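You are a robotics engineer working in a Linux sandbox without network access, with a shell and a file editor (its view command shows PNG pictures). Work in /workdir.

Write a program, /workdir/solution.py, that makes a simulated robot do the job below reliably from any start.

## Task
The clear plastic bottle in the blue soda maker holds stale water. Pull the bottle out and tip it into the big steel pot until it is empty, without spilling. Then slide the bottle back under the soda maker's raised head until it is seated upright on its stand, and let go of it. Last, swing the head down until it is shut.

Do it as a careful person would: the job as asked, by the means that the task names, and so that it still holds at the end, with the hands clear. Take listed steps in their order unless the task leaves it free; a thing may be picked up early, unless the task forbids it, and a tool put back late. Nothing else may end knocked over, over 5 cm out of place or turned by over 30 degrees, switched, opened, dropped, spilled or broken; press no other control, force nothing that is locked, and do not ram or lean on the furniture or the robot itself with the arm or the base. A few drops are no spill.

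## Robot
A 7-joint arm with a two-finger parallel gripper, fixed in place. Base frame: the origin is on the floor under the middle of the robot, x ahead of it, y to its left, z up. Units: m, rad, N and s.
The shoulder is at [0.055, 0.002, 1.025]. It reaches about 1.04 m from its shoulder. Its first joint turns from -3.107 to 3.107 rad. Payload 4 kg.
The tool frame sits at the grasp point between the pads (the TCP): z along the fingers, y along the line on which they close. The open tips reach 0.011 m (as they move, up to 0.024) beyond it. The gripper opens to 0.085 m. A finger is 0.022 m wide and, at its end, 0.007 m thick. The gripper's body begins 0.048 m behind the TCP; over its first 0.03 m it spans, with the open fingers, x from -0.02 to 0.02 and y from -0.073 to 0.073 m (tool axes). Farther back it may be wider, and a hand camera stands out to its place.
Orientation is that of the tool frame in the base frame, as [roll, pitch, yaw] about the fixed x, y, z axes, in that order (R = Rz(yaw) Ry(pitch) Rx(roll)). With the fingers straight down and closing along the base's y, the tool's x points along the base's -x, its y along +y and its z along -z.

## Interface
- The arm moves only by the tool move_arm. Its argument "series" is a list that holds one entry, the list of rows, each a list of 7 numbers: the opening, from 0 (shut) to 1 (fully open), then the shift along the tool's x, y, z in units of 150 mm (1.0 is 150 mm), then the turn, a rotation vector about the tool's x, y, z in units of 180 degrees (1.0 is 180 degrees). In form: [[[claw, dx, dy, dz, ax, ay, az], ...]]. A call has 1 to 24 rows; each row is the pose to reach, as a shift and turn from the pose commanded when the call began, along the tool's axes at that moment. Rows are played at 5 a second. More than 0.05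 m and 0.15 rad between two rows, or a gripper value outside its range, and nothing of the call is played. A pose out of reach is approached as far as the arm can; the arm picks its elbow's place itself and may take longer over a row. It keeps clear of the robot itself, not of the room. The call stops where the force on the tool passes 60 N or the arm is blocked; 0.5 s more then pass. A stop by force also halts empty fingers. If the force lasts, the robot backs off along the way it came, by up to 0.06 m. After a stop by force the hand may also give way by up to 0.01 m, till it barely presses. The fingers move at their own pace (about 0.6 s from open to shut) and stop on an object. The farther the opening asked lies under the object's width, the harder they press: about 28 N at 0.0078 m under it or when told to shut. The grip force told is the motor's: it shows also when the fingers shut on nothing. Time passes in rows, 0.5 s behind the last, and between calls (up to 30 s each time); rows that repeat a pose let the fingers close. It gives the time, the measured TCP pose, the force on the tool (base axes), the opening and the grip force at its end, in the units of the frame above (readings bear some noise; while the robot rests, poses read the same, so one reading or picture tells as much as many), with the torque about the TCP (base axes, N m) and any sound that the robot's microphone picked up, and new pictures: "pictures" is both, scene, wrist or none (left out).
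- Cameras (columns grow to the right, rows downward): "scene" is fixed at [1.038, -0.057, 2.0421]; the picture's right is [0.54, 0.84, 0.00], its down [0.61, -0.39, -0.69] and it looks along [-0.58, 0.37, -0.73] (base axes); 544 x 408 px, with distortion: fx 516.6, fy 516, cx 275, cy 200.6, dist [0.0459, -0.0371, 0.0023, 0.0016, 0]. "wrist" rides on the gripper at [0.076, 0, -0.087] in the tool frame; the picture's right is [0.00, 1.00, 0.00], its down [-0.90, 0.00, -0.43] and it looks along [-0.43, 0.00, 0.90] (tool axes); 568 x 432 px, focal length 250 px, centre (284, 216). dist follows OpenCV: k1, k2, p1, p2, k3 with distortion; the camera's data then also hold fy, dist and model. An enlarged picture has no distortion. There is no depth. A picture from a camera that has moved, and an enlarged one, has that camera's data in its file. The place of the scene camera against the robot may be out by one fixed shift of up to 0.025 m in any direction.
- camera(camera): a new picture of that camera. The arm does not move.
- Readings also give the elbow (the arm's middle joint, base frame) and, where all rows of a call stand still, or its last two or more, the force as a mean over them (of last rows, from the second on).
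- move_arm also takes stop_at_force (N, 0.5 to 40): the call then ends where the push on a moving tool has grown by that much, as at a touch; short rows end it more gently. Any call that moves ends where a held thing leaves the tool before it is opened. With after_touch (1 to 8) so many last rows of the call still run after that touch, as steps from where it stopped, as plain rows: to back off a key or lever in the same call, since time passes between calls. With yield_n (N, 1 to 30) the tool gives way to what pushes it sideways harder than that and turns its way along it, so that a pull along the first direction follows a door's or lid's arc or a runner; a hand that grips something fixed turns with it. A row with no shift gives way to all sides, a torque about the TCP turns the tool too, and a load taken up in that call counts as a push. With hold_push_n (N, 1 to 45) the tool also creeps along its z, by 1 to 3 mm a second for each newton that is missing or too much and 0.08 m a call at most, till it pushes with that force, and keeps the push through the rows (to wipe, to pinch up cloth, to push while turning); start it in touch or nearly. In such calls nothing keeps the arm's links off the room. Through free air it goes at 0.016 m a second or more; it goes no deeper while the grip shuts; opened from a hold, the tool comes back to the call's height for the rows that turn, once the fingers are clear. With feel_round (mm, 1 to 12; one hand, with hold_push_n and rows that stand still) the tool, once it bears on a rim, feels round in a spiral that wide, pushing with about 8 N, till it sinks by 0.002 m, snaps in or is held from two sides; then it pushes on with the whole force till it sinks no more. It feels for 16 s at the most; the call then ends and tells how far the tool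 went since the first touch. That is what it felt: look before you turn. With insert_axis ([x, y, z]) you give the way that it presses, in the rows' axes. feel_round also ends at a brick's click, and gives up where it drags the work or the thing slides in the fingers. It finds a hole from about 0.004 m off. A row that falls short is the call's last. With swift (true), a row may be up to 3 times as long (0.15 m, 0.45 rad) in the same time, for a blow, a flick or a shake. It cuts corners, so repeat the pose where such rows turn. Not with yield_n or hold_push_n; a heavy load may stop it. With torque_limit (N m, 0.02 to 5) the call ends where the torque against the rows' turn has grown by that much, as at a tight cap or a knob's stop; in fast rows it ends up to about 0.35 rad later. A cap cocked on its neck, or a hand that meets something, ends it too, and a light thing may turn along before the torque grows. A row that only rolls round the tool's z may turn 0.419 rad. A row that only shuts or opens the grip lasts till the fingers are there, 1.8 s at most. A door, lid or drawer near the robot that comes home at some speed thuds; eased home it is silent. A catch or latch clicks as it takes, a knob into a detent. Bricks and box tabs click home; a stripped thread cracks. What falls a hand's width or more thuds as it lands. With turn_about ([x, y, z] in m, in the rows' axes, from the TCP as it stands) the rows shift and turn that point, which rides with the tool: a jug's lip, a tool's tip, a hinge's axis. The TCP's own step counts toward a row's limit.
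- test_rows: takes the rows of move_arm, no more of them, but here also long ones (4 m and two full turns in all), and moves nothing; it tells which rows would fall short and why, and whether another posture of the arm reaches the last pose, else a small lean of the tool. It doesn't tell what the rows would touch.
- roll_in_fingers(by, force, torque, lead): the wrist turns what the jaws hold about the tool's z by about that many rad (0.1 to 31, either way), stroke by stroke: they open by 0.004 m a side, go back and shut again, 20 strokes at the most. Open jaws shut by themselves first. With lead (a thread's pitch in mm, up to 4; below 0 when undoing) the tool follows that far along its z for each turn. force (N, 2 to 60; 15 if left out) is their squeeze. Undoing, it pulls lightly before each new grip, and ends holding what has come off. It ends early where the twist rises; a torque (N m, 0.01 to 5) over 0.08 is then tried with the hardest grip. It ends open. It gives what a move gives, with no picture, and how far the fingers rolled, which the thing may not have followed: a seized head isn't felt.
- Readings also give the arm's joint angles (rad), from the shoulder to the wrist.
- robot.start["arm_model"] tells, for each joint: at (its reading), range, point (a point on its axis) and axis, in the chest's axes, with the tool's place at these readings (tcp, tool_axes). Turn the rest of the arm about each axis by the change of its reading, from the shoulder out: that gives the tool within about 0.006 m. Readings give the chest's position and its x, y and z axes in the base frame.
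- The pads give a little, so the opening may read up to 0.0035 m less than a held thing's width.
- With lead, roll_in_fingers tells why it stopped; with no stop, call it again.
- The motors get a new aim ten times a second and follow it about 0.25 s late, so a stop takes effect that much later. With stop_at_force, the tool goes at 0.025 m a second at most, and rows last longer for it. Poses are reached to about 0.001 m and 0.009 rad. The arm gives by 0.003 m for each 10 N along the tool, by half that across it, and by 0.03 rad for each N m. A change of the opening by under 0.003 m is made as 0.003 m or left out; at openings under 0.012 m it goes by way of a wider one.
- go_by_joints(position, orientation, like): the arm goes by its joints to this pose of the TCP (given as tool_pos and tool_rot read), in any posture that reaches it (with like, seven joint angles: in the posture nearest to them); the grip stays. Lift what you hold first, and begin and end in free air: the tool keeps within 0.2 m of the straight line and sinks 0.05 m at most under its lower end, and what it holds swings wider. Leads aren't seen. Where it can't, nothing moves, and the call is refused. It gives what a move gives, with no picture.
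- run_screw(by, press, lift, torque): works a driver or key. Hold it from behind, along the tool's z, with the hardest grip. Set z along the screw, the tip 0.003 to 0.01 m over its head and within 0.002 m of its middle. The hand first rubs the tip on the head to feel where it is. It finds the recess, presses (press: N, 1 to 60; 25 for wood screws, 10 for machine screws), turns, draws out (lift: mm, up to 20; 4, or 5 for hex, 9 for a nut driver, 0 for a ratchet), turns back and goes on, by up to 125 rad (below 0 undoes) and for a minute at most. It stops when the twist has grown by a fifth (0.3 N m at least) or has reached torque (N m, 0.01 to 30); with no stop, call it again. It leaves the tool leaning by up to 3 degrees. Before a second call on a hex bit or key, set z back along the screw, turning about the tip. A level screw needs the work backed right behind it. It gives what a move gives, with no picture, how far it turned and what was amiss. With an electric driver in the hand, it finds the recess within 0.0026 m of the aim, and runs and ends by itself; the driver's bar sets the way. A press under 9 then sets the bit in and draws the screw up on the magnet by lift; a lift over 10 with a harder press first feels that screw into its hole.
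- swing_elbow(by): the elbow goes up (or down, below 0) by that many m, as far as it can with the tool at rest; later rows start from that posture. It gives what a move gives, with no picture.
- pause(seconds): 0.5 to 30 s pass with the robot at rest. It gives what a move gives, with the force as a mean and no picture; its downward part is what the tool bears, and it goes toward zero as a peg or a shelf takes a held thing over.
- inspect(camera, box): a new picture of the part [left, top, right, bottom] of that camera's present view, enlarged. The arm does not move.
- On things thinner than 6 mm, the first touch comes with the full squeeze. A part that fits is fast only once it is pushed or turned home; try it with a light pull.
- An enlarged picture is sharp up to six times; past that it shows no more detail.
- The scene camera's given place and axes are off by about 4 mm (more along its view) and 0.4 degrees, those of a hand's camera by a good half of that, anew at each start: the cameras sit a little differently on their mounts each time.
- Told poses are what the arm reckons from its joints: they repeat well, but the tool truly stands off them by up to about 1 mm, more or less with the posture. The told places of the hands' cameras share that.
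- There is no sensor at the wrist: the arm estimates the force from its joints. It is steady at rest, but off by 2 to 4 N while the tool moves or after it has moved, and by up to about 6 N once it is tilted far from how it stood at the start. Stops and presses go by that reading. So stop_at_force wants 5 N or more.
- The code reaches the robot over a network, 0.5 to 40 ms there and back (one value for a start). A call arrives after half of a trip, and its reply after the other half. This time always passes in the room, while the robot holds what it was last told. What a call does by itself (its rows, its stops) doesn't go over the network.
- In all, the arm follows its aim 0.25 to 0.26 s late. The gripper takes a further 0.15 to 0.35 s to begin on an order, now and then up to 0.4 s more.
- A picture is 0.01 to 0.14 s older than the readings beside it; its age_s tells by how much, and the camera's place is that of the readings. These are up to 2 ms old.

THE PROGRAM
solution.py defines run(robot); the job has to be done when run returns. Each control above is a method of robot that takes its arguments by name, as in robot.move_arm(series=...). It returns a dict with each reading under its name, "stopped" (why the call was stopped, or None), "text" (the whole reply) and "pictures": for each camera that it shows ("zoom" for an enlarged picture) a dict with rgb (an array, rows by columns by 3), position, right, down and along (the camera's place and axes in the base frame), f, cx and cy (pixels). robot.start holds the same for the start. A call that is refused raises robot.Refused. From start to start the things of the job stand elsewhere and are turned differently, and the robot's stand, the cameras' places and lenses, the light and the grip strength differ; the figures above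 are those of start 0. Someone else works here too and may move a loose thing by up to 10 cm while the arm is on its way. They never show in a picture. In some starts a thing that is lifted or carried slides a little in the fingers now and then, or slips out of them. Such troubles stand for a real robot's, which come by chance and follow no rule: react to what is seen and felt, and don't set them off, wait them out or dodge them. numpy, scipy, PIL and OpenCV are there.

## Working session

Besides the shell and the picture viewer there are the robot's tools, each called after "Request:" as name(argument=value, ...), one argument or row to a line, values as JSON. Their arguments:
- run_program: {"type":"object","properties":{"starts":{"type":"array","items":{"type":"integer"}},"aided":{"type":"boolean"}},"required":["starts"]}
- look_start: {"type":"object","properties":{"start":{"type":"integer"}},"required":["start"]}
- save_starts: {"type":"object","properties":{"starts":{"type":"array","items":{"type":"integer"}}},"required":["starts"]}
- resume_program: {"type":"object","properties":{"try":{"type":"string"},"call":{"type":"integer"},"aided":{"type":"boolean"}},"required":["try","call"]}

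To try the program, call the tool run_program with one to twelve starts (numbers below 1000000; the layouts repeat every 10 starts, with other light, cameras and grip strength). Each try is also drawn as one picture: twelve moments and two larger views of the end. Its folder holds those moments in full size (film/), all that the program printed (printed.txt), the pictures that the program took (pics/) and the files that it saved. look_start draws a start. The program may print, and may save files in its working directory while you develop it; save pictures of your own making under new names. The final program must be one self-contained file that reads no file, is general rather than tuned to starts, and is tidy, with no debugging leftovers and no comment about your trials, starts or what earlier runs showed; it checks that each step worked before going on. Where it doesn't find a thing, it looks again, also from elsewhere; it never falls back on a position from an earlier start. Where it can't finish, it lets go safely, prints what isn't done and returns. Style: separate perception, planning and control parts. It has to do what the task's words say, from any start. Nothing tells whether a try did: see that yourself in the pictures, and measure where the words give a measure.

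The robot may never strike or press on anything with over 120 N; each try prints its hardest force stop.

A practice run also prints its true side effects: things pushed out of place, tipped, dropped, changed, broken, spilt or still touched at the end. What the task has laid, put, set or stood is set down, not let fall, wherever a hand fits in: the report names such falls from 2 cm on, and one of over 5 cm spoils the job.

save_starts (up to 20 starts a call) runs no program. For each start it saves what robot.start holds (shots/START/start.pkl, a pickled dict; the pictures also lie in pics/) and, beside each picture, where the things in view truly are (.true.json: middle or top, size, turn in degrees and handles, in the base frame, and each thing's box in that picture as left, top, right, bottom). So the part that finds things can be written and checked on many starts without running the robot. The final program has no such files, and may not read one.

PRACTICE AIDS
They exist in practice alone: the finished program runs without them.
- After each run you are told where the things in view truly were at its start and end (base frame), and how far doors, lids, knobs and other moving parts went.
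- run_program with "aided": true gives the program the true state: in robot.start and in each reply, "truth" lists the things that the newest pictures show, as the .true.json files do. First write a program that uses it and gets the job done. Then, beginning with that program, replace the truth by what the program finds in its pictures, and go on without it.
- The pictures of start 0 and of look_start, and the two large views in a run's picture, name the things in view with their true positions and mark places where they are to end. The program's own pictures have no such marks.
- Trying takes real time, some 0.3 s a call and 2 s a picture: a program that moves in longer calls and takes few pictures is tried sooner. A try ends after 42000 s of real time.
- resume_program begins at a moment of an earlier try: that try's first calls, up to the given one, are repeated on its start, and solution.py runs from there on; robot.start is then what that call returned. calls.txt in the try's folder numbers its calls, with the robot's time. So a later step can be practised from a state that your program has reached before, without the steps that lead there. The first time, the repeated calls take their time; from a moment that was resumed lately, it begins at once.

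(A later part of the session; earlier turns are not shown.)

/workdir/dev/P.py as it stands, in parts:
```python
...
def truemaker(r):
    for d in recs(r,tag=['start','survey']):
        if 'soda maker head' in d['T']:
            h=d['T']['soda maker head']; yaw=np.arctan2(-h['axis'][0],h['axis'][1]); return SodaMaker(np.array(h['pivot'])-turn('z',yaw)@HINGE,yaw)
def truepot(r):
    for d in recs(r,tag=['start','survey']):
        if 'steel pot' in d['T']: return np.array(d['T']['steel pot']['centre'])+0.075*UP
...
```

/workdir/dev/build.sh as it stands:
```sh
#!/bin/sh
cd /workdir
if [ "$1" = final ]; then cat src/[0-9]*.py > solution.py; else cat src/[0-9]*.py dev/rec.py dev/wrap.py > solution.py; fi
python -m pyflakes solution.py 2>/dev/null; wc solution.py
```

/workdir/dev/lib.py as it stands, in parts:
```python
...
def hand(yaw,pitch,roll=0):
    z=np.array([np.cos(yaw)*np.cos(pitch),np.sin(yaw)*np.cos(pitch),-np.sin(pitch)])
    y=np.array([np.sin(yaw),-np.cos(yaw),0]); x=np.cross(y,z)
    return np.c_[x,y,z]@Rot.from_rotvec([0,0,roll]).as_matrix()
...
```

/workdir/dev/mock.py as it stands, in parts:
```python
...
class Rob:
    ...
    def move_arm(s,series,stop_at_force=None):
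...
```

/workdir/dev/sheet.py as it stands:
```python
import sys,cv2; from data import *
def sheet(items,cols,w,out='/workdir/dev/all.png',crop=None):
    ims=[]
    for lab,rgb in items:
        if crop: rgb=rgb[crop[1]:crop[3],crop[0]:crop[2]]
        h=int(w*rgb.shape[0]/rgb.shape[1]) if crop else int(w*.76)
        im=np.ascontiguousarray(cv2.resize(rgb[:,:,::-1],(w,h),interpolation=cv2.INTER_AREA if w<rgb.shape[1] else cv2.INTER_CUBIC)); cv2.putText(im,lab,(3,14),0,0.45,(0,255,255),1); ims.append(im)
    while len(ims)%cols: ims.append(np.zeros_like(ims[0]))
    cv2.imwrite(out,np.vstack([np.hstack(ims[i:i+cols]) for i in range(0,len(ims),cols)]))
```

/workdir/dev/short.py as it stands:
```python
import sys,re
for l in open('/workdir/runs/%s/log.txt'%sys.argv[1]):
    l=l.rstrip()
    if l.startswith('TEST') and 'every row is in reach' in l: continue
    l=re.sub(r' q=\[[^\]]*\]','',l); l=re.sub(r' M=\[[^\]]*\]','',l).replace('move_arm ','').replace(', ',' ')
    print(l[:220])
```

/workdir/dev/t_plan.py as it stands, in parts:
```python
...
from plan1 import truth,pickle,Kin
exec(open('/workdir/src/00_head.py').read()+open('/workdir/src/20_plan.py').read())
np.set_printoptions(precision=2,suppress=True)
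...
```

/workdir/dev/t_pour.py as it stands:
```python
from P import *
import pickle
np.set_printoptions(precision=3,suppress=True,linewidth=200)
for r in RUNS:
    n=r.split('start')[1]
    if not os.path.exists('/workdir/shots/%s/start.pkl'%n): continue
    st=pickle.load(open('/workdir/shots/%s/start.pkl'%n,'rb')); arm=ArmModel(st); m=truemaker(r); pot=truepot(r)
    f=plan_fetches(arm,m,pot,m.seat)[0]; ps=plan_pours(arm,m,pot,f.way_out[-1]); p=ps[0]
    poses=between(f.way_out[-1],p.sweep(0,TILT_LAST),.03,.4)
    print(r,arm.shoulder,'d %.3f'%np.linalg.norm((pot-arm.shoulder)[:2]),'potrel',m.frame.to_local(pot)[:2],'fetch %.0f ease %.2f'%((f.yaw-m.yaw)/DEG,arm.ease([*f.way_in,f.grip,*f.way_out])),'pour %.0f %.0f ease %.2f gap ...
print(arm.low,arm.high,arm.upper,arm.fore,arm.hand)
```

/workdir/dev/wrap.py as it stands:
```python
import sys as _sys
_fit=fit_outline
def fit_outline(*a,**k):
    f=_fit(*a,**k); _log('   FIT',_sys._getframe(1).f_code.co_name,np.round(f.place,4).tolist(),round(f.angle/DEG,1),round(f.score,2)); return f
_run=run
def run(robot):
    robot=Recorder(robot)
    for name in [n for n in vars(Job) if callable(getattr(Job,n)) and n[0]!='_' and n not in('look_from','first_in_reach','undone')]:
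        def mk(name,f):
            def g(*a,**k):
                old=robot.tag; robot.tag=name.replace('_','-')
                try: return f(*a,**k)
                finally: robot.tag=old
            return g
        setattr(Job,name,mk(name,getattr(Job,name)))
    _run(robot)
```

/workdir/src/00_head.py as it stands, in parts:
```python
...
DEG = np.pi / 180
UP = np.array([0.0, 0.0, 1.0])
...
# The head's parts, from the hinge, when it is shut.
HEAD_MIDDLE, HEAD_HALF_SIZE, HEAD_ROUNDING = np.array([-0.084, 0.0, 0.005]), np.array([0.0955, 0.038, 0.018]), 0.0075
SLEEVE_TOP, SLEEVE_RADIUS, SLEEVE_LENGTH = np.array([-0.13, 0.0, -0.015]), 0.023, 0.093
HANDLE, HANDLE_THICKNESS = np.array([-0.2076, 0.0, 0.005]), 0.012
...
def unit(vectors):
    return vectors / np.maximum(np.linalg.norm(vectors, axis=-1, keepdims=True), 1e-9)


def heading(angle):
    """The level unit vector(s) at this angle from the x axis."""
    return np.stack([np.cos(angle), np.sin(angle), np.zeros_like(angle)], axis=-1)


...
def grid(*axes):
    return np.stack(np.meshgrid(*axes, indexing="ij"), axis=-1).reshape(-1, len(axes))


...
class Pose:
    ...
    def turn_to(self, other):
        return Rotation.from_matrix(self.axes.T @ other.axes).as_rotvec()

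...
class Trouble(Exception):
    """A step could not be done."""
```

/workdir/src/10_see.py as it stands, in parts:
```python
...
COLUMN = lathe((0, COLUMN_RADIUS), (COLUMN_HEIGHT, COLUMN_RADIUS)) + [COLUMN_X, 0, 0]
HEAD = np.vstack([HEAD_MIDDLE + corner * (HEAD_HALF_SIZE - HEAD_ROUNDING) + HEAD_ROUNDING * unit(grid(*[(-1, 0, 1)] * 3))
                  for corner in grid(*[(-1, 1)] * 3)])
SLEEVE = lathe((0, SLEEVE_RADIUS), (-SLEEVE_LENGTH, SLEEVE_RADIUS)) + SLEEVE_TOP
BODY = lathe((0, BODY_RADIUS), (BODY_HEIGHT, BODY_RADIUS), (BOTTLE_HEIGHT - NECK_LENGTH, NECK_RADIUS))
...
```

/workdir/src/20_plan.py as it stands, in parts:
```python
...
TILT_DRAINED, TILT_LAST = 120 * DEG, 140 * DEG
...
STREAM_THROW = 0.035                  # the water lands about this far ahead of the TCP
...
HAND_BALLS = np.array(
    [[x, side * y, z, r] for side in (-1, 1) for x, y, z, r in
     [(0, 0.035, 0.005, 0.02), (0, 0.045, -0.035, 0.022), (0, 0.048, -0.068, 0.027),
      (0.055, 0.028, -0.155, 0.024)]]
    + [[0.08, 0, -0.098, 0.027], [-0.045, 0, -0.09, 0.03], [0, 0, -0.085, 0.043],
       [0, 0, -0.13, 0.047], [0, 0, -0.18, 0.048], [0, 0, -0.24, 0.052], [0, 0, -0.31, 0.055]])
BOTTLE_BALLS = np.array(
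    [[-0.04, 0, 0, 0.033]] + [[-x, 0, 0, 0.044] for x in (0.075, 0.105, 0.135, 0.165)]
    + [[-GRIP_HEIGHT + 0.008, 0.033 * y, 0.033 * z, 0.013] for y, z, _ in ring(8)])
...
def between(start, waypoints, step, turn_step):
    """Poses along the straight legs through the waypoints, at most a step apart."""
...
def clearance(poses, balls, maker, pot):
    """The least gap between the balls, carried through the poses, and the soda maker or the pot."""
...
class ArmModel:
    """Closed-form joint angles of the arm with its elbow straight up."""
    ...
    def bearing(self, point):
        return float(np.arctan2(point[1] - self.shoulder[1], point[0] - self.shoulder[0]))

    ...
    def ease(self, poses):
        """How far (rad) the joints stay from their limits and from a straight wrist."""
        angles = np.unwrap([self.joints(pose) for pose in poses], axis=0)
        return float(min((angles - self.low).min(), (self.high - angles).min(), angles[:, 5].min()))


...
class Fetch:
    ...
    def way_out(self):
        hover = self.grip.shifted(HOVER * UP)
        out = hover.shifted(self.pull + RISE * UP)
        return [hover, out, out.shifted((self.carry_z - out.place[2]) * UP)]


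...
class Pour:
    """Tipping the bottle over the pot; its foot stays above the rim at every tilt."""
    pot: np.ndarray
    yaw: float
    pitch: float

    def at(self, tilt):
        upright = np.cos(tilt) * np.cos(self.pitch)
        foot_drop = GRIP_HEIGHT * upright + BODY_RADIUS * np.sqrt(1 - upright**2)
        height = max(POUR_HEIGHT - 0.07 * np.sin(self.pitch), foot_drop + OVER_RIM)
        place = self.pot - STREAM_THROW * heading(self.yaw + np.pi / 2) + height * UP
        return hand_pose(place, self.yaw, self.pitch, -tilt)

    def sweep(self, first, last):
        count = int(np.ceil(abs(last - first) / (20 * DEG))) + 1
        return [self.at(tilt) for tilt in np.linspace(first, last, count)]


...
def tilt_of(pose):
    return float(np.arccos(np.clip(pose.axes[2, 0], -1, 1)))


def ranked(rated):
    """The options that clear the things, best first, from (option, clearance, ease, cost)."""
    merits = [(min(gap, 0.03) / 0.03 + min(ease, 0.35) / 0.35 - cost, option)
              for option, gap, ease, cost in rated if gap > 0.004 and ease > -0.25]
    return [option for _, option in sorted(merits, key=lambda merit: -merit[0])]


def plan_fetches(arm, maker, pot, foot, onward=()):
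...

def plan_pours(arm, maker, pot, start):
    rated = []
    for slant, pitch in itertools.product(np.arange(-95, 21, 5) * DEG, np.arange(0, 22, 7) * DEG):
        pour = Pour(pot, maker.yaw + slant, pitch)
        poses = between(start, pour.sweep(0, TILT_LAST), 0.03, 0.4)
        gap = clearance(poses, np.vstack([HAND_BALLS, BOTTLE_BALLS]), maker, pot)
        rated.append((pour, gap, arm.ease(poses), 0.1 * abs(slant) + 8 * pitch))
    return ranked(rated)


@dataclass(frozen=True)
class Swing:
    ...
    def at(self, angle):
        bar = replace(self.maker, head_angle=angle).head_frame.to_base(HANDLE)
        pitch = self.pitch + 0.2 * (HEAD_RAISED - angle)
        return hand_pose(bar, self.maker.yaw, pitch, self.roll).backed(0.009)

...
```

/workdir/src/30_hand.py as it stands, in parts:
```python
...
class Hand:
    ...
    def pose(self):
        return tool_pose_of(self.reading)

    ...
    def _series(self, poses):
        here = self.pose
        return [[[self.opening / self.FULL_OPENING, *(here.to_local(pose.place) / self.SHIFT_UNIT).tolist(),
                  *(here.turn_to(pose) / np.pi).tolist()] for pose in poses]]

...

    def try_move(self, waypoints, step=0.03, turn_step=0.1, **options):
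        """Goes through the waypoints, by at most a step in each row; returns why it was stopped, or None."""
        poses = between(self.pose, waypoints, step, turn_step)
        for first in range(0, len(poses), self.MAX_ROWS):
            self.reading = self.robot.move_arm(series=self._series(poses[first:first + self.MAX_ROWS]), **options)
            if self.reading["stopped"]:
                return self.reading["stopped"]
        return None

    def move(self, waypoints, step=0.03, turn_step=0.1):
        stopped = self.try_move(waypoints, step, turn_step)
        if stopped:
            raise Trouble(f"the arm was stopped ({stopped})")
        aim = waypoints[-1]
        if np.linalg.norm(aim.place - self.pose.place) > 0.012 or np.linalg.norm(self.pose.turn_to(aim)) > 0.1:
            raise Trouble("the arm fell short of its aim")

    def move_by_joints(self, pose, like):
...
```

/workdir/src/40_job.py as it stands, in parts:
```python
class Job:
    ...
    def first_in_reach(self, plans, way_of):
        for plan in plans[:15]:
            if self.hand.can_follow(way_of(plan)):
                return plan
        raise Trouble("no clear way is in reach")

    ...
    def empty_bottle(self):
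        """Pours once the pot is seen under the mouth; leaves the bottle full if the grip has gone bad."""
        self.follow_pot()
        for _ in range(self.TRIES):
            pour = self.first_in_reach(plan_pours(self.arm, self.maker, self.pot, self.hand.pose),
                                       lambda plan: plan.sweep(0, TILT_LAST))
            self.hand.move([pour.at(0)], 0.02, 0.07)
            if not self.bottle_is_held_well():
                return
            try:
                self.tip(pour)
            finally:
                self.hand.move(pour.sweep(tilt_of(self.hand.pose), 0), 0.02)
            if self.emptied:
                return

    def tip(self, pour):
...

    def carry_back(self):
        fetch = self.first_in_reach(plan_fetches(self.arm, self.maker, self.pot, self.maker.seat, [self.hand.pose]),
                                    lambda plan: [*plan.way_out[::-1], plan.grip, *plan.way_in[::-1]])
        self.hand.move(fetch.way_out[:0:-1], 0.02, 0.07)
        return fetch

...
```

```bash
cd /workdir/dev; cat > t_pour2.py <<'E'
from P import *
import pickle
np.set_printoptions(precision=2,suppress=True,linewidth=200)
r='005_start2'; st=pickle.load(open('/workdir/shots/2/start.pkl','rb')); arm=ArmModel(st); m=truemaker(r); pot0=truepot(r)
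for dx in (0,-.05,-.1):
  pot=pot0+[dx,0,0]; f=plan_fetches(arm,m,pot,m.seat)[0]; print('dx',dx)
  for pitch in (0,7,14,21,28):
    row=[]
    for beyond,up in ((0,0),(.02,0),(.04,0),(0,.03),(.03,.03)):
        best=(-9,)
        for sl in range(-95,21,5):
            p=Pour(pot+beyond*heading(arm.bearing(pot))+up*UP,m.yaw+sl*DEG,pitch*DEG); poses=between(f.way_out[-1],p.sweep(0,TILT_LAST),.03,.4)
            g=clearance(poses,np.vstack([HAND_BALLS,BOTTLE_BALLS]),m,pot)
            if g>.004: best=max(best,(arm.ease(poses),sl,g))
        row.append('%5.2f %4d %.3f'%best)
    print(' pitch %2d'%pitch,' | '.join(row))
E
python t_pour2.py; for r in 005_start2 006_start2 006_start12 007_start22 008_start26; do echo $r; grep -E ' (tip|pour|empty)' ../runs/$r/log.txt | grep -o 'p=\[[^]]*\]\|q=\[[^]]*\]' | paste - - | head -14; done
```

```text
dx 0
 pitch  0 -0.05  -35 0.022 |  0.01  -40 0.022 |  0.07  -40 0.022 | -0.06  -30 0.041 |  0.05  -35 0.040
 pitch  7 -0.02  -35 0.026 |  0.04  -40 0.026 |  0.12  -40 0.026 | -0.03  -25 0.041 |  0.09  -35 0.040
 pitch 14  0.02  -30 0.031 |  0.09  -35 0.030 |  0.14  -40 0.030 | -0.00  -20 0.041 |  0.12  -30 0.040
 pitch 21  0.06  -30 0.031 |  0.14  -35 0.031 |  0.18  -40 0.031 |  0.07  -15 0.041 |  0.18  -30 0.040
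 pitch 28  0.12  -30 0.024 |  0.18  -35 0.024 |  0.22  -35 0.024 |  0.15  -20 0.041 |  0.24  -30 0.040
dx -0.05
 pitch  0 -0.25  -40 0.022 | -0.18  -35 0.022 | -0.08  -30 0.022 | -0.30  -40 0.042 | -0.17  -30 0.041
 pitch  7 -0.25  -40 0.026 | -0.16  -35 0.026 | -0.07  -30 0.026 | -0.29  -40 0.042 | -0.15  -30 0.041
 pitch 14 -0.23  -40 0.031 | -0.14  -35 0.030 | -0.04  -25 0.030 | -0.27  -40 0.043 | -0.13  -30 0.041
 pitch 21 -0.20  -40 0.031 | -0.11  -30 0.031 |  0.01  -20 0.031 | -0.25  -40 0.043 | -0.09  -25 0.042
 pitch 28 -0.16  -35 0.024 | -0.05  -25 0.024 |  0.09  -20 0.024 | -0.21  -35 0.043 | -0.02  -20 0.042
dx -0.1
 pitch  0 -0.41  -50 0.022 | -0.35  -45 0.022 | -0.29  -40 0.022 | -0.47  -50 0.043 | -0.37  -45 0.044
 pitch  7 -0.41  -50 0.026 | -0.35  -45 0.026 | -0.28  -40 0.026 | -0.47  -50 0.043 | -0.36  -45 0.044
 pitch 14 -0.40  -50 0.031 | -0.34  -45 0.031 | -0.27  -40 0.030 | -0.46  -50 0.043 | -0.35  -45 0.045
 pitch 21 -0.38  -50 0.031 | -0.31  -45 0.031 | -0.24  -40 0.031 | -0.44  -50 0.044 | -0.33  -40 0.045
 pitch 28 -0.35  -50 0.024 | -0.28  -45 0.024 | -0.20  -35 0.024 | -0.41  -50 0.045 | -0.30  -40 0.045
005_start2
006_start2
006_start12
007_start22
p=[0.3221, 0.0164, 1.2981]	q=[0.51, -0.3, -0.73, 2.21, 1.28, 1.73, -1.98]
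p=[0.3237, 0.0182, 1.2315]	q=[0.58, -0.1, -0.84, 2.37, 1.2, 1.86, -1.31]
p=[0.3237, 0.0162, 1.1684]	q=[0.7, 0.2, -0.91, 2.51, 1.04, 1.99, -1.42]
p=[0.3233, 0.0172, 1.1593]	q=[0.79, 0.22, -0.82, 2.53, 1.02, 1.97, -1.11]
p=[0.3225, 0.0168, 1.1603]	q=[0.76, 0.23, -0.86, 2.52, 1.01, 1.98, -0.77]
p=[0.3236, 0.0164, 1.1596]	q=[0.76, 0.23, -0.86, 2.52, 1.02, 1.97, -0.75]
p=[0.3231, 0.0175, 1.1593]	q=[0.79, 0.23, -0.84, 2.53, 1.02, 1.97, -0.41]
p=[0.323, 0.0173, 1.1594]	q=[0.79, 0.23, -0.84, 2.53, 1.02, 1.97, -0.41]
p=[0.3227, 0.0162, 1.2759]	q=[0.74, -0.21, -0.61, 2.27, 1.26, 1.85, -1.44]
p=[0.3233, 0.0175, 1.2973]	q=[0.69, -0.26, -0.63, 2.23, 1.3, 1.81, -2.03]
008_start26
p=[0.3424, 0.0012, 1.2971]	q=[0.64, -0.12, -0.56, 2.15, 1.32, 1.91, -2.08]
p=[0.342, 0.0003, 1.2293]	q=[0.69, 0.02, -0.6, 2.31, 1.22, 1.94, -1.34]
p=[0.3421, 0.0015, 1.1646]	q=[0.75, 0.24, -0.62, 2.43, 1.1, 1.95, -1.35]
p=[0.3424, -0.0001, 1.1605]	q=[0.73, 0.26, -0.65, 2.44, 1.1, 1.96, -1.04]
p=[0.3418, 0.0004, 1.1602]	q=[0.74, 0.25, -0.64, 2.44, 1.09, 1.95, -0.68]
p=[0.3416, 0.0008, 1.1599]	q=[0.72, 0.26, -0.67, 2.44, 1.09, 1.96, -0.35]
p=[0.3416, 0.0007, 1.1597]	q=[0.72, 0.27, -0.67, 2.44, 1.09, 1.97, -0.35]
p=[0.3418, 0.0005, 1.2761]	q=[0.71, -0.08, -0.52, 2.2, 1.28, 1.93, -1.49]
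p=[0.3417, 0.0007, 1.2978]	q=[0.68, -0.12, -0.53, 2.15, 1.32, 1.92, -2.08]grep: ../runs/005_start2/log.txt: No such file or directory
```

```bash
cd /workdir; python dev/short.py 008_start23 | cut -c1-130 | sed -n '18,200p' | grep -v 'refine_maker\| tip \|examine-bottle'; echo; python dev/short.py 008_start38 | cut -c1-130 | sed -n '18,200p' | grep -v 'refine_maker\| tip \|examine-bottle'
```

```text
   FIT find_water [0.6735 0.1197 0.9479] 0.0 0.6
   FIT find_pot [0.4605 0.0806 1.0509] 0.0 0.75
20 take-bottle t=21.9 p=[0.6742 0.1195 1.1236] F=[1.0 1.6 1.4] w=0.0853 g=0
21 take-bottle t=24.1 p=[0.6743 0.1198 1.1236] F=[1.18 1.9 1.41] w=0.0384 g=29
22 take-bottle t=25.4 p=[0.6731 0.1197 1.1413] F=[2.1 2.9 -1.4] w=0.0384 g=29
   FIT find_slip [0.0105 0.0 0.002] -1.0 0.52
   FIT find_slip [0.0105 0.0 0.002] -1.0 0.52
24 make-trip t=29.0 p=[0.6132 0.1883 1.2988] F=[1.0 1.8 -1.4] w=0.0384 g=30
   FIT find_pot [0.463 0.0856 1.0509] 0.0 0.77
27 empty-bottle t=32.2 p=[0.4323 0.0554 1.2987] F=[2.0 2.8 -1.9] w=0.0384 g=30
   FIT find_slip [0.011 -0.001 0.0015] -0.3 0.52
   FIT find_slip [0.015 0.0 -0.0055] -3.0 0.49
   FIT find_pot [0.4508 0.0849 1.0509] 0.0 0.79
38 empty-bottle t=60.4 p=[0.433 0.0547 1.2774] F=[1.1 2.7 -0.4] w=0.0381 g=29
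39 empty-bottle t=62.7 p=[0.4333 0.0556 1.2987] F=[2.8 3.2 0.3] w=0.0381 g=28
41 carry-back t=67.4 p=[0.6133 0.1899 1.1724] F=[0.4 2.7 -1.1] w=0.0381 g=28
   FIT find_slip [0.0095 -0.0005 0.004] -4.8 0.59
   FIT find_slip [0.0095 0.0 0.004] -5.0 0.53
43 set-down t=69.6 p=[0.6735 0.1207 1.1411] F=[1.4 2.2 0.2] w=0.0381 g=29
44 set-down t=73.0 p=[0.6725 0.1203 1.126] F=[0.8 2.1 3.4] w=0.0381 g=28 !! stopped in row 14: the force on the tool changed by as
45 set-down t=74.7 p=[0.6724 0.1201 1.1259] F=[0.53 1.95 3.05] w=0.0853 g=0
   FIT find_bottle [0.6576 0.1337 0.9144] 0.0 0.78
   FIT find_water [0.6576 0.1337 1.0479] 0.0 0.01
   FIT find_bottle [0.6571 0.1342 0.9149] 0.0 0.74
   FIT find_water [0.6571 0.1342 0.9599] 0.0 0.05
   FIT find_pot [0.4615 0.0801 1.0509] 0.0 0.75
56 take-bottle t=85.0 p=[0.657 0.133 1.1233] F=[2.7 2.6 2.0] w=0.0853 g=0
57 take-bottle t=86.9 p=[0.6568 0.1333 1.1235] F=[1.72 2.72 1.51] w=0.0391 g=30
58 take-bottle t=88.2 p=[0.6572 0.1342 1.141] F=[2.0 2.4 -0.5] w=0.0391 g=30
   FIT find_slip [0.013 0.0 -0.001] -4.0 0.54
   FIT find_slip [0.013 0.0 -0.001] -4.0 0.54
60 set-down t=89.4 p=[0.6741 0.1195 1.1408] F=[1.6 2.0 2.1] w=0.0391 g=30
61 set-down t=93.2 p=[0.6734 0.1202 1.1233] F=[-0.7 3.0 2.4] w=0.0391 g=30 !! stopped in row 17: the force on the tool changed by 
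62 set-down t=95.0 p=[0.6747 0.12 1.1232] F=[0.42 2.65 2.28] w=0.0853 g=0
   FIT find_bottle [0.6735 0.1194 0.9154] 0.0 0.73
   FIT find_water [0.6735 0.1194 0.9219] 0.0 0.09
67 shut-head t=100.7 p=[0.4831 0.1198 1.2359] F=[-0.2 0.4 -1.1] w=0.0853 g=0
69 shut-head t=104.4 p=[0.6061 0.1192 1.4471] F=[-0.2 1.6 -0.3] w=0.0853 g=0
   FIT find_head_angle [0.6752 0.1199 0.9154] 49.5 0.69
71 swing-down t=106.1 p=[0.6056 0.1189 1.4471] F=[0.24 0.75 -1.28] w=0.0335 g=0
72 swing-down t=108.0 p=[0.6641 0.1198 1.4103] F=[0.3 -0.8 0.7] w=0.0335 g=0
73 swing-down t=109.7 p=[0.6642 0.1198 1.4102] F=[0.04 -0.46 0.39] w=0.0099 g=30
74 swing-down t=114.1 p=[0.591 0.1198 1.2777] F=[2.4 0.2 2.6] w=0.0096 g=30
75 swing-down t=117.8 p=[0.5893 0.1199 1.2562] F=[1.9 0.8 1.7] w=0.0099 g=30 !! stopped in row 16: the force on the tool changed b
76 swing-down t=119.1 p=[0.5882 0.1192 1.2563] F=[1.14 0.65 1.38] w=0.0341 g=0
77 swing-down t=120.4 p=[0.5354 0.1189 1.3021] F=[1.0 -0.4 0.0] w=0.0341 g=0
   FIT find_head_angle [0.6717 0.1219 0.9154] 0.8 0.66
79 shut-head t=121.3 p=[0.5129 0.1188 1.3212] F=[-0.3 1.4 -0.7] w=0.0341 g=0
   FIT find_bottle [0.6725 0.1209 0.9154] 0.0 0.64

17 take-bottle t=23.0 p=[0.6319 -0.181 1.1212] F=[1.6 3.7 2.3] w=0.0851 g=0
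18 take-bottle t=25.0 p=[0.6322 -0.181 1.1215] F=[1.93 3.75 2.42] w=0.0393 g=38
19 take-bottle t=26.3 p=[0.6333 -0.1794 1.1409] F=[2.4 3.6 -0.2] w=0.0393 g=37
   FIT find_slip [0.011 0.0 0.0025] -0.3 0.6
   FIT find_slip [0.011 0.0 0.0025] -0.0 0.6
21 make-trip t=30.0 p=[0.5981 -0.0871 1.2988] F=[1.6 2.7 0.6] w=0.0393 g=37
23 empty-bottle t=32.8 p=[0.414 -0.0497 1.2974] F=[0.7 3.5 -1.3] w=0.0393 g=38
   FIT find_slip [0.011 0.0 0.0015] -3.2 0.49
   FIT find_slip [0.011 0.0 0.0015] -3.0 0.49
   FIT find_pot [0.4414 -0.0303 1.0507] 0.0 0.77
34 empty-bottle t=61.3 p=[0.4147 -0.0503 1.2948] F=[1.3 5.5 0.0] w=0.0376 g=32
35 empty-bottle t=62.8 p=[0.4137 -0.0493 1.2993] F=[4.0 3.6 1.5] w=0.0376 g=32
37 carry-back t=67.2 p=[0.5996 -0.0866 1.1699] F=[0.8 4.6 0.5] w=0.0376 g=32
   FIT find_slip [0.0115 0.0 -0.001] 1.2 0.63
   FIT find_slip [0.0115 0.0 -0.001] 1.0 0.62
39 set-down t=69.3 p=[0.6333 -0.18 1.1412] F=[1.8 4.4 -0.7] w=0.0376 g=33
40 set-down t=73.2 p=[0.6337 -0.1793 1.1231] F=[1.6 3.5 1.8] w=0.0376 g=32 !! stopped in row 17: the force on the tool changed by 
41 set-down t=74.7 p=[0.6337 -0.1793 1.1232] F=[1.74 3.64 1.71] w=0.0851 g=0
   FIT find_bottle [0.6362 -0.1822 0.9147] 0.0 0.7
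   FIT find_water [0.6362 -0.1822 0.9357] 0.0 -0.0
   FIT find_bottle [0.6362 -0.1817 0.9152] 0.0 0.77
   FIT find_water [0.6362 -0.1817 1.0487] 0.0 0.03
51 take-bottle t=83.5 p=[0.636 -0.1825 1.1225] F=[0.8 5.3 2.1] w=0.0851 g=0
52 take-bottle t=85.9 p=[0.6365 -0.1828 1.1233] F=[0.42 5.04 1.84] w=0.0383 g=37
53 take-bottle t=87.2 p=[0.6368 -0.1812 1.1413] F=[1.9 4.4 -0.7] w=0.0383 g=37
   FIT find_slip [0.0095 -0.0005 0.0025] -0.3 0.57
   FIT find_slip [0.0105 0.0 0.0015] -1.0 0.56
55 set-down t=88.2 p=[0.6324 -0.1791 1.1414] F=[2.6 3.7 0.6] w=0.0383 g=37
56 set-down t=91.7 p=[0.6331 -0.1795 1.1231] F=[2.0 4.1 3.5] w=0.0383 g=38 !! stopped in row 15: the force on the tool changed by 
57 set-down t=93.4 p=[0.633 -0.1795 1.1232] F=[2.07 4.02 3.62] w=0.0848 g=0
   FIT find_bottle [0.6325 -0.1775 0.9152] 0.0 0.76
   FIT find_water [0.6325 -0.1775 0.9427] 0.0 -0.02
62 shut-head t=98.8 p=[0.5 -0.0435 1.2348] F=[1.9 2.3 0.6] w=0.0848 g=0
64 shut-head t=102.6 p=[0.585 -0.1317 1.4467] F=[0.2 1.6 -0.3] w=0.0848 g=0
   FIT find_head_angle [0.6326 -0.1793 0.9152] 49.7 0.69
66 swing-down t=104.3 p=[0.5851 -0.1305 1.447] F=[0.76 1.74 -0.1] w=0.0343 g=0
67 swing-down t=106.2 p=[0.6266 -0.1738 1.4104] F=[0.0 2.7 2.0] w=0.0343 g=0
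68 swing-down t=107.7 p=[0.6265 -0.1738 1.4114] F=[-0.09 2.95 1.42] w=0.0096 g=38
69 swing-down t=112.0 p=[0.5749 -0.1209 1.2764] F=[1.9 -0.4 2.2] w=0.0096 g=38
70 swing-down t=116.2 p=[0.5735 -0.1195 1.2553] F=[2.2 -1.1 1.6] w=0.0099 g=38 !! stopped in row 19: the force on the tool changed
71 swing-down t=117.5 p=[0.5737 -0.1188 1.2551] F=[1.56 0.31 0.58] w=0.0340 g=0
72 swing-down t=118.9 p=[0.5356 -0.0812 1.3006] F=[1.5 1.8 0.8] w=0.0340 g=0
   FIT find_head_angle [0.6321 -0.1768 0.9152] 0.8 0.64
74 shut-head t=119.9 p=[0.5197 -0.0652 1.3207] F=[1.2 3.3 1.8] w=0.0340 g=0
   FIT find_bottle [0.633 -0.1765 0.9152] 0.0 0.66
```

```bash
cd /workdir; for r in runs/00[78]_*; do echo $r; python dev/short.py ${r#runs/} | grep 'swing-down\|find_head' | cut -c1-95 | sed -n '4,6p;9p'; done; for k in refine_maker find_bottle find_pot find_water find_camera_shift find_head_angle; do echo $k; grep -h "FIT $k" runs/00[78]_*/log.txt | awk '{print $NF}' | sort -n | tr '\n' ' ' | cut -c1-400; echo; done
```

```text
runs/007_start10
73 swing-down t=112.7 p=[0.6535 0.3973 1.4108] F=[1.26 2.85 -0.74] w=0.0099 g=40
74 swing-down t=117.0 p=[0.6006 0.3462 1.2783] F=[2.8 1.4 0.9] w=0.0099 g=41
75 swing-down t=121.0 p=[0.5986 0.3459 1.2553] F=[0.8 2.2 1.6] w=0.0099 g=41 !! stopped in row 
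   FIT find_head_angle [0.6577 0.4036 0.9156] -6.8 0.56
runs/007_start18
54 swing-down t=88.4 p=[0.6264 -0.1734 1.4116] F=[0.71 -0.98 3.14] w=0.0096 g=24
55 swing-down t=92.8 p=[0.5718 -0.1195 1.2755] F=[3.6 -2.3 3.0] w=0.0099 g=23
56 swing-down t=96.4 p=[0.5709 -0.1183 1.2574] F=[2.3 -3.1 3.8] w=0.0099 g=24 !! stopped in row
   FIT find_head_angle [0.6315 -0.1781 0.9135] 0.0 0.65
runs/007_start21
55 swing-down t=91.7 p=[0.613 0.1682 1.411] F=[-0.68 -1.52 -0.85] w=0.0096 g=35
56 swing-down t=96.0 p=[0.5385 0.1687 1.2774] F=[-1.6 -0.1 -1.0] w=0.0096 g=35
57 swing-down t=100.1 p=[0.5372 0.1683 1.2561] F=[0.6 -0.3 -1.7] w=0.0100 g=35 !! stopped in ro
   FIT find_head_angle [0.6208 0.1704 0.9155] 0.7 0.67
runs/007_start22
72 swing-down t=107.9 p=[0.6127 0.0844 1.4111] F=[0.49 1.43 -0.46] w=0.0096 g=26
73 swing-down t=112.2 p=[0.5391 0.085 1.2792] F=[0.4 -1.1 0.8] w=0.0096 g=27
74 swing-down t=116.2 p=[0.5371 0.0852 1.2547] F=[-1.0 0.9 2.2] w=0.0096 g=27 !! stopped in row
   FIT find_head_angle [0.6196 0.0866 0.9161] -1.0 0.69
runs/008_start20
52 swing-down t=94.9 p=[0.6538 0.3984 1.4129] F=[-0.37 0.42 1.04] w=0.0101 g=24
53 swing-down t=99.2 p=[0.601 0.3454 1.2764] F=[-0.3 4.7 2.2] w=0.0101 g=24
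54 swing-down t=103.0 p=[0.6001 0.344 1.2579] F=[0.0 3.4 2.8] w=0.0101 g=23 !! stopped in row 1
   FIT find_head_angle [0.6622 0.4064 0.9149] 0.5 0.71
runs/008_start23
73 swing-down t=109.7 p=[0.6642 0.1198 1.4102] F=[0.04 -0.46 0.39] w=0.0099 g=30
74 swing-down t=114.1 p=[0.591 0.1198 1.2777] F=[2.4 0.2 2.6] w=0.0096 g=30
75 swing-down t=117.8 p=[0.5893 0.1199 1.2562] F=[1.9 0.8 1.7] w=0.0099 g=30 !! stopped in row 
   FIT find_head_angle [0.6717 0.1219 0.9154] 0.8 0.66
runs/008_start24
54 swing-down t=93.6 p=[0.6001 0.3458 1.4109] F=[-2.64 -0.69 -0.35] w=0.0100 g=37
55 swing-down t=97.9 p=[0.5479 0.2932 1.2785] F=[-1.8 2.8 2.8] w=0.0096 g=37
56 swing-down t=101.9 p=[0.5468 0.2922 1.2554] F=[-1.9 3.4 1.9] w=0.0100 g=36 !! stopped in row
   FIT find_head_angle [0.6042 0.352 0.9158] 0.5 0.68
runs/008_start25
52 swing-down t=89.0 p=[0.6122 0.2544 1.4109] F=[-2.56 4.54 4.73] w=0.0095 g=29
53 swing-down t=93.4 p=[0.537 0.2545 1.2784] F=[-1.0 3.8 4.2] w=0.0101 g=30
54 swing-down t=97.3 p=[0.5351 0.255 1.2562] F=[-0.8 2.3 5.1] w=0.0101 g=30 !! stopped in row 1
   FIT find_head_angle [0.6194 0.2567 0.9155] 0.5 0.69
runs/008_start26
53 swing-down t=89.4 p=[0.6112 0.0702 1.4119] F=[-0.03 -0.61 0.75] w=0.0095 g=29
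54 swing-down t=93.7 p=[0.5369 0.0711 1.2792] F=[1.2 -4.6 1.8] w=0.0099 g=29
55 swing-down t=97.5 p=[0.5349 0.0731 1.2564] F=[0.5 -0.4 0.8] w=0.0099 g=29 !! stopped in row 
   FIT find_head_angle [0.6191 0.0734 0.916] 0.3 0.68
runs/008_start27
54 swing-down t=94.5 p=[0.6694 0.273 1.4117] F=[2.72 -2.47 -2.6] w=0.0101 g=31
55 swing-down t=98.8 p=[0.6167 0.2197 1.278] F=[2.7 1.8 -1.0] w=0.0101 g=30
56 swing-down t=102.5 p=[0.6157 0.2185 1.2564] F=[1.2 -0.6 -0.5] w=0.0101 g=31 !! stopped in ro
   FIT find_head_angle [0.6749 0.278 0.9149] 0.8 0.66
runs/008_start29
54 swing-down t=91.9 p=[0.5961 0.3389 1.4111] F=[-2.7 1.54 -0.32] w=0.0101 g=40
55 swing-down t=96.3 p=[0.5446 0.2868 1.2766] F=[-4.6 3.6 0.7] w=0.0097 g=39
56 swing-down t=100.2 p=[0.5429 0.2857 1.2558] F=[-3.0 3.2 0.6] w=0.0101 g=40 !! stopped in row
   FIT find_head_angle [0.6012 0.3448 0.9152] 0.8 0.66
runs/008_start31
54 swing-down t=93.0 p=[0.6119 0.1695 1.412] F=[1.74 -0.56 -1.11] w=0.0099 g=37
55 swing-down t=97.3 p=[0.5358 0.1698 1.277] F=[4.4 -3.0 1.9] w=0.0099 g=37
56 swing-down t=101.2 p=[0.5339 0.1708 1.2578] F=[6.3 -2.5 0.4] w=0.0099 g=37 !! stopped in row
   FIT find_head_angle [0.6215 0.1697 0.9148] 0.8 0.67
runs/008_start32
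runs/008_start38
68 swing-down t=107.7 p=[0.6265 -0.1738 1.4114] F=[-0.09 2.95 1.42] w=0.0096 g=38
69 swing-down t=112.0 p=[0.5749 -0.1209 1.2764] F=[1.9 -0.4 2.2] w=0.0096 g=38
70 swing-down t=116.2 p=[0.5735 -0.1195 1.2553] F=[2.2 -1.1 1.6] w=0.0099 g=38 !! stopped in ro
   FIT find_head_angle [0.6321 -0.1768 0.9152] 0.8 0.64
refine_maker
0.43 0.43 0.45 0.46 0.46 0.46 0.46 0.47 0.47 0.49 0.5 0.5 0.5 0.51 0.51 0.51 0.51 0.51 0.51 0.51 0.52 0.52 0.52 0.52 0.52 0.52 0.52 0.52 0.53 0.53 0.53 0.53 0.53 0.54 0.54 0.54 0.54 0.55 0.55 0.55 0.55 0.56 0.56 0.56 0.57 0.57 0.58 0.59 0.65 0.66 0.66 0.66 0.66 0.66 0.67 0.67 0.67 0.68 0.68 0.68 0.69 0.69 0.69 0.7 0.7 0.7 0.7 0.71 0.71 0.71 0.71 0.71 0.71 0.71 0.71 0.71 0.71 0.71 0.72 0.73 0.73 0.

find_bottle
0.61 0.62 0.63 0.63 0.64 0.64 0.64 0.66 0.66 0.66 0.67 0.67 0.67 0.68 0.7 0.7 0.7 0.71 0.72 0.72 0.73 0.73 0.73 0.73 0.74 0.74 0.74 0.74 0.75 0.75 0.76 0.76 0.76 0.77 0.77 0.77 0.77 0.77 0.78 0.78 0.78 0.79 0.79 0.8 0.81 0.81 0.82 0.82 0.89 0.9 0.9 0.9 0.9 0.92 0.92 0.92 0.92 0.92 0.92 0.92 0.92 0.92 

find_pot
0.35 0.35 0.41 0.41 0.43 0.51 0.57 0.58 0.59 0.6 0.6 0.64 0.64 0.65 0.66 0.66 0.66 0.67 0.68 0.68 0.68 0.7 0.7 0.72 0.73 0.73 0.74 0.74 0.75 0.75 0.75 0.75 0.75 0.76 0.76 0.77 0.77 0.77 0.77 0.77 0.77 0.77 0.77 0.77 0.77 0.78 0.78 0.78 0.78 0.78 0.79 0.79 0.79 0.79 0.79 0.79 0.8 0.8 0.8 0.8 0.8 0.8 0.8 0.81 0.81 0.81 0.82 0.82 0.83 0.83 0.83 0.83 0.87 

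find_water
-0.02 -0.02 -0.02 -0.01 -0.0 0.01 0.01 0.01 0.01 0.03 0.03 0.05 0.05 0.06 0.06 0.07 0.09 0.09 0.11 0.12 0.14 0.51 0.52 0.55 0.58 0.6 0.6 0.6 0.62 0.62 0.62 0.63 0.63 0.64 0.64 

find_camera_shift
0.76 0.78 0.79 0.8 0.81 0.81 0.82 0.85 0.86 0.86 0.87 0.91 0.92 0.92 

find_head_angle
0.56 0.6 0.64 0.64 0.65 0.66 0.66 0.66 0.66 0.66 0.67 0.67 0.67 0.68 0.68 0.68 0.68 0.68 0.69 0.69 0.69 0.69 0.69 0.69 0.69 0.71 
```

```bash
cd /workdir; python - <<'E'
def sub(path,a,b):
    s=open(path).read(); assert s.count(a)==1,(path,a,s.count(a)); open(path,'w').write(s.replace(a,b))
P='src/20_plan.py'
sub(P,'''    """Tipping the bottle over the pot; its foot stays above the rim at every tilt."""
    pot: np.ndarray
''','''    """Tipping the bottle so that the water passes `aim`, level with the rim; its foot stays above the rim."""
    aim: np.ndarray
''')
sub(P,"place = self.pot - STREAM_THROW","place = self.aim - STREAM_THROW")
sub(P,'''    merits = [(min(gap, 0.03) / 0.03 + min(ease, 0.35) / 0.35 - cost, option)
              for option, gap, ease, cost in rated if gap > 0.004 and ease > -0.25]
''','''    merits = [(min(gap, 0.03) / 0.03 + np.interp(ease, (-0.15, 0.1, 0.35), (-2.5, 0.3, 1)) - cost, option)
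              for option, gap, ease, cost in rated if gap > 0.004 and ease > -0.15]
''')
sub(P,'''def plan_pours(arm, maker, pot, start):
    rated = []
    for slant, pitch in itertools.product(np.arange(-95, 21, 5) * DEG, np.arange(0, 22, 7) * DEG):
        pour = Pour(pot, maker.yaw + slant, pitch)
        poses = between(start, pour.sweep(0, TILT_LAST), 0.03, 0.4)
        gap = clearance(poses, np.vstack([HAND_BALLS, BOTTLE_BALLS]), maker, pot)
        rated.append((pour, gap, arm.ease(poses), 0.1 * abs(slant) + 8 * pitch))
''','''def plan_pours(arm, maker, pot, start):
    """A pot close to the robot cramps the arm; aiming beyond its middle or dipping the hand relieves it."""
    rated = []
    slants, pitches = np.arange(-95, 21, 5) * DEG, np.array([0, 12, 24]) * DEG
    for slant, pitch, beyond in itertools.product(slants, pitches, (0, 0.02, 0.04)):
        pour = Pour(pot + beyond * heading(arm.bearing(pot)), maker.yaw + slant, pitch)
        poses = between(start, pour.sweep(0, TILT_LAST), 0.03, 0.4)
        gap = clearance(poses, np.vstack([HAND_BALLS, BOTTLE_BALLS]), maker, pot)
        rated.append((pour, gap, arm.ease(poses), 0.1 * abs(slant) + 5 * pitch + 500 * beyond**2))
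''')
H='src/30_hand.py'
sub(H,'''    def try_move(self, waypoints, step=0.03, turn_step=0.1, **options):
        """Goes through the waypoints, by at most a step in each row; returns why it was stopped, or None."""
        poses = between(self.pose, waypoints, step, turn_step)
        for first in range(0, len(poses), self.MAX_ROWS):
            self.reading = self.robot.move_arm(series=self._series(poses[first:first + self.MAX_ROWS]), **options)
            if self.reading["stopped"]:
                return self.reading["stopped"]
        return None

    def move(self, waypoints, step=0.03, turn_step=0.1):
        stopped = self.try_move(waypoints, step, turn_step)
        if stopped:
            raise Trouble(f"the arm was stopped ({stopped})")
        aim = waypoints[-1]
        if np.linalg.norm(aim.place - self.pose.place) > 0.012 or np.linalg.norm(self.pose.turn_to(aim)) > 0.1:
            raise Trouble("the arm fell short of its aim")
''','''    def is_at(self, pose):
        return np.linalg.norm(pose.place - self.pose.place) < 0.012 and np.linalg.norm(self.pose.turn_to(pose)) < 0.045

    def try_move(self, waypoints, step=0.03, turn_step=0.1, **options):
        """Goes through the waypoints, by at most a step in each row; returns why it ended early, or None."""
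        poses = between(self.pose, waypoints, step, turn_step)
        for first in range(0, len(poses), self.MAX_ROWS):
            rows = poses[first:first + self.MAX_ROWS]
            self.reading = self.robot.move_arm(series=self._series(rows), **options)
            if self.reading["stopped"] or not self.is_at(rows[-1]):
                return self.reading["stopped"] or "out of reach"
        return None

    def move(self, waypoints, step=0.03, turn_step=0.1):
        stopped = self.try_move(waypoints, step, turn_step)
        if stopped:
            raise Trouble(f"the arm was stopped ({stopped})")
''')
J='src/40_job.py'
sub(J,"plans[:15]","plans[:30]")
sub(J,'''                                       lambda plan: plan.sweep(0, TILT_LAST))
''','''                                       lambda plan: plan.sweep(0, TILT_LAST) + plan.sweep(TILT_LAST, 0))
''')
sub(J,'''                self.hand.move(pour.sweep(tilt_of(self.hand.pose), 0), 0.02)
            if self.emptied:
                return
''','''                self.right_bottle(pour)
            if self.emptied:
                return
''')
sub(J,'''    def carry_back(self):
''','''    def right_bottle(self, pour):
        """Turns the bottle upright over the pot; a cramped arm lifts it first."""
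        if self.hand.try_move(pour.sweep(tilt_of(self.hand.pose), 0), 0.02):
            self.hand.move([Pose(pour.at(0).place, self.hand.pose.axes), pour.at(0)], 0.02)

    def carry_back(self):
''')
sub('src/00_head.py','''HEAD_MIDDLE, HEAD_HALF_SIZE, HEAD_ROUNDING = np.array([-0.084, 0.0, 0.005]), np.array([0.0955, 0.038, 0.018]), 0.0075
''','''HEAD_MIDDLE = np.array([-0.084, 0.0, 0.005])
HEAD_HALF_SIZE, HEAD_ROUNDING = np.array([0.0955, 0.038, 0.018]), 0.0075
''')
sub('src/10_see.py','''HEAD = np.vstack([HEAD_MIDDLE + corner * (HEAD_HALF_SIZE - HEAD_ROUNDING) + HEAD_ROUNDING * unit(grid(*[(-1, 0, 1)] * 3))
                  for corner in grid(*[(-1, 1)] * 3)])
''','''HEAD = np.vstack([corner * (HEAD_HALF_SIZE - HEAD_ROUNDING) + HEAD_ROUNDING * unit(grid(*[(-1, 0, 1)] * 3))
                  for corner in grid(*[(-1, 1)] * 3)]) + HEAD_MIDDLE
''')
E
cd dev; sed -i "s/'pour %.0f %.0f ease/'b %.3f'%np.linalg.norm(p.aim-pot),'pour %.0f %.0f ease/" t_pour.py; time python t_pour.py | head -10; python mock.py 005_start2 none lost pot_late slip_pour 2>/dev/null; awk 'length>120{print FILENAME": "FNR}' ../src/*.py
```

```text
005_start0 [0.055 0.002 1.025] d 0.466 potrel [-0.295 -0.06 ] fetch -35 ease 0.41 b 0.000 pour -80 0 ease 0.37 gap 0.022
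005_start1 [ 0.06  -0.006  1.025] d 0.353 potrel [-0.24 -0.03] fetch -25 ease 0.52 b 0.000 pour -30 0 ease 0.13 gap 0.022
005_start2 [0.065 0.002 1.025] d 0.283 potrel [-0.275 -0.042] fetch -30 ease 0.40 b 0.040 pour -40 0 ease 0.07 gap 0.022
005_start3 [ 0.058 -0.005  1.025] d 0.405 potrel [-0.22  -0.039] fetch -40 ease 0.44 b 0.000 pour -40 0 ease 0.25 gap 0.022
005_start4 [0.055 0.002 1.025] d 0.460 potrel [-0.222 -0.057] fetch -45 ease 0.47 b 0.000 pour -80 0 ease 0.36 gap 0.022
005_start5 [ 0.055 -0.002  1.025] d 0.385 potrel [-0.231 -0.066] fetch -25 ease 0.46 b 0.000 pour -25 0 ease 0.20 gap 0.022
005_start6 [ 0.056 -0.003  1.025] d 0.313 potrel [-0.253 -0.049] fetch -30 ease 0.40 b 0.020 pour -45 0 ease 0.10 gap 0.022
005_start7 [0.065 0.001 1.025] d 0.498 potrel [-0.219 -0.049] fetch -45 ease 0.36 b 0.000 pour -85 0 ease 0.42 gap 0.022
005_start8 [ 0.06  -0.005  1.025] d 0.382 potrel [-0.241 -0.03 ] fetch -25 ease 0.38 b 0.000 pour -10 0 ease 0.19 gap 0.022
005_start19 [0.055 0.002 1.025] d 0.463 potrel [-0.221 -0.074] fetch -45 ease 0.41 b 0.000 pour -80 0 ease 0.36 gap 0.022
== 005_start2 none
   poured 27.0
   released at [  0.  -0. 201.]
Done.
   calls 34 pics 21 t 81 cpu 1.2 gap 0.022
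== 005_start2 lost
Looking again: the arm was stopped (left).
   poured 27.0
   released at [  0.   0. 201.]
Done.
   calls 45 pics 28 t 97 cpu 1.4 gap 0.022
== 005_start2 pot_late
The pot is not where it was.
   poured 24.0
   released at [  0.   0. 201.]
Done.
   calls 38 pics 24 t 93 cpu 1.7 gap 0.022
== 005_start2 slip_pour
   poured 27.0
   released at [  0.  -0. 201.]
   released at [  0.  -0. 201.]
Done.
   calls 44 pics 27 t 97 cpu 1.4 gap 0.017
real	0m15.714s
user	0m15.543s
sys	0m0.120s
```

```bash
cd /workdir; dev/build.sh dev
```

```text
 1022  4820 45782 solution.py
```

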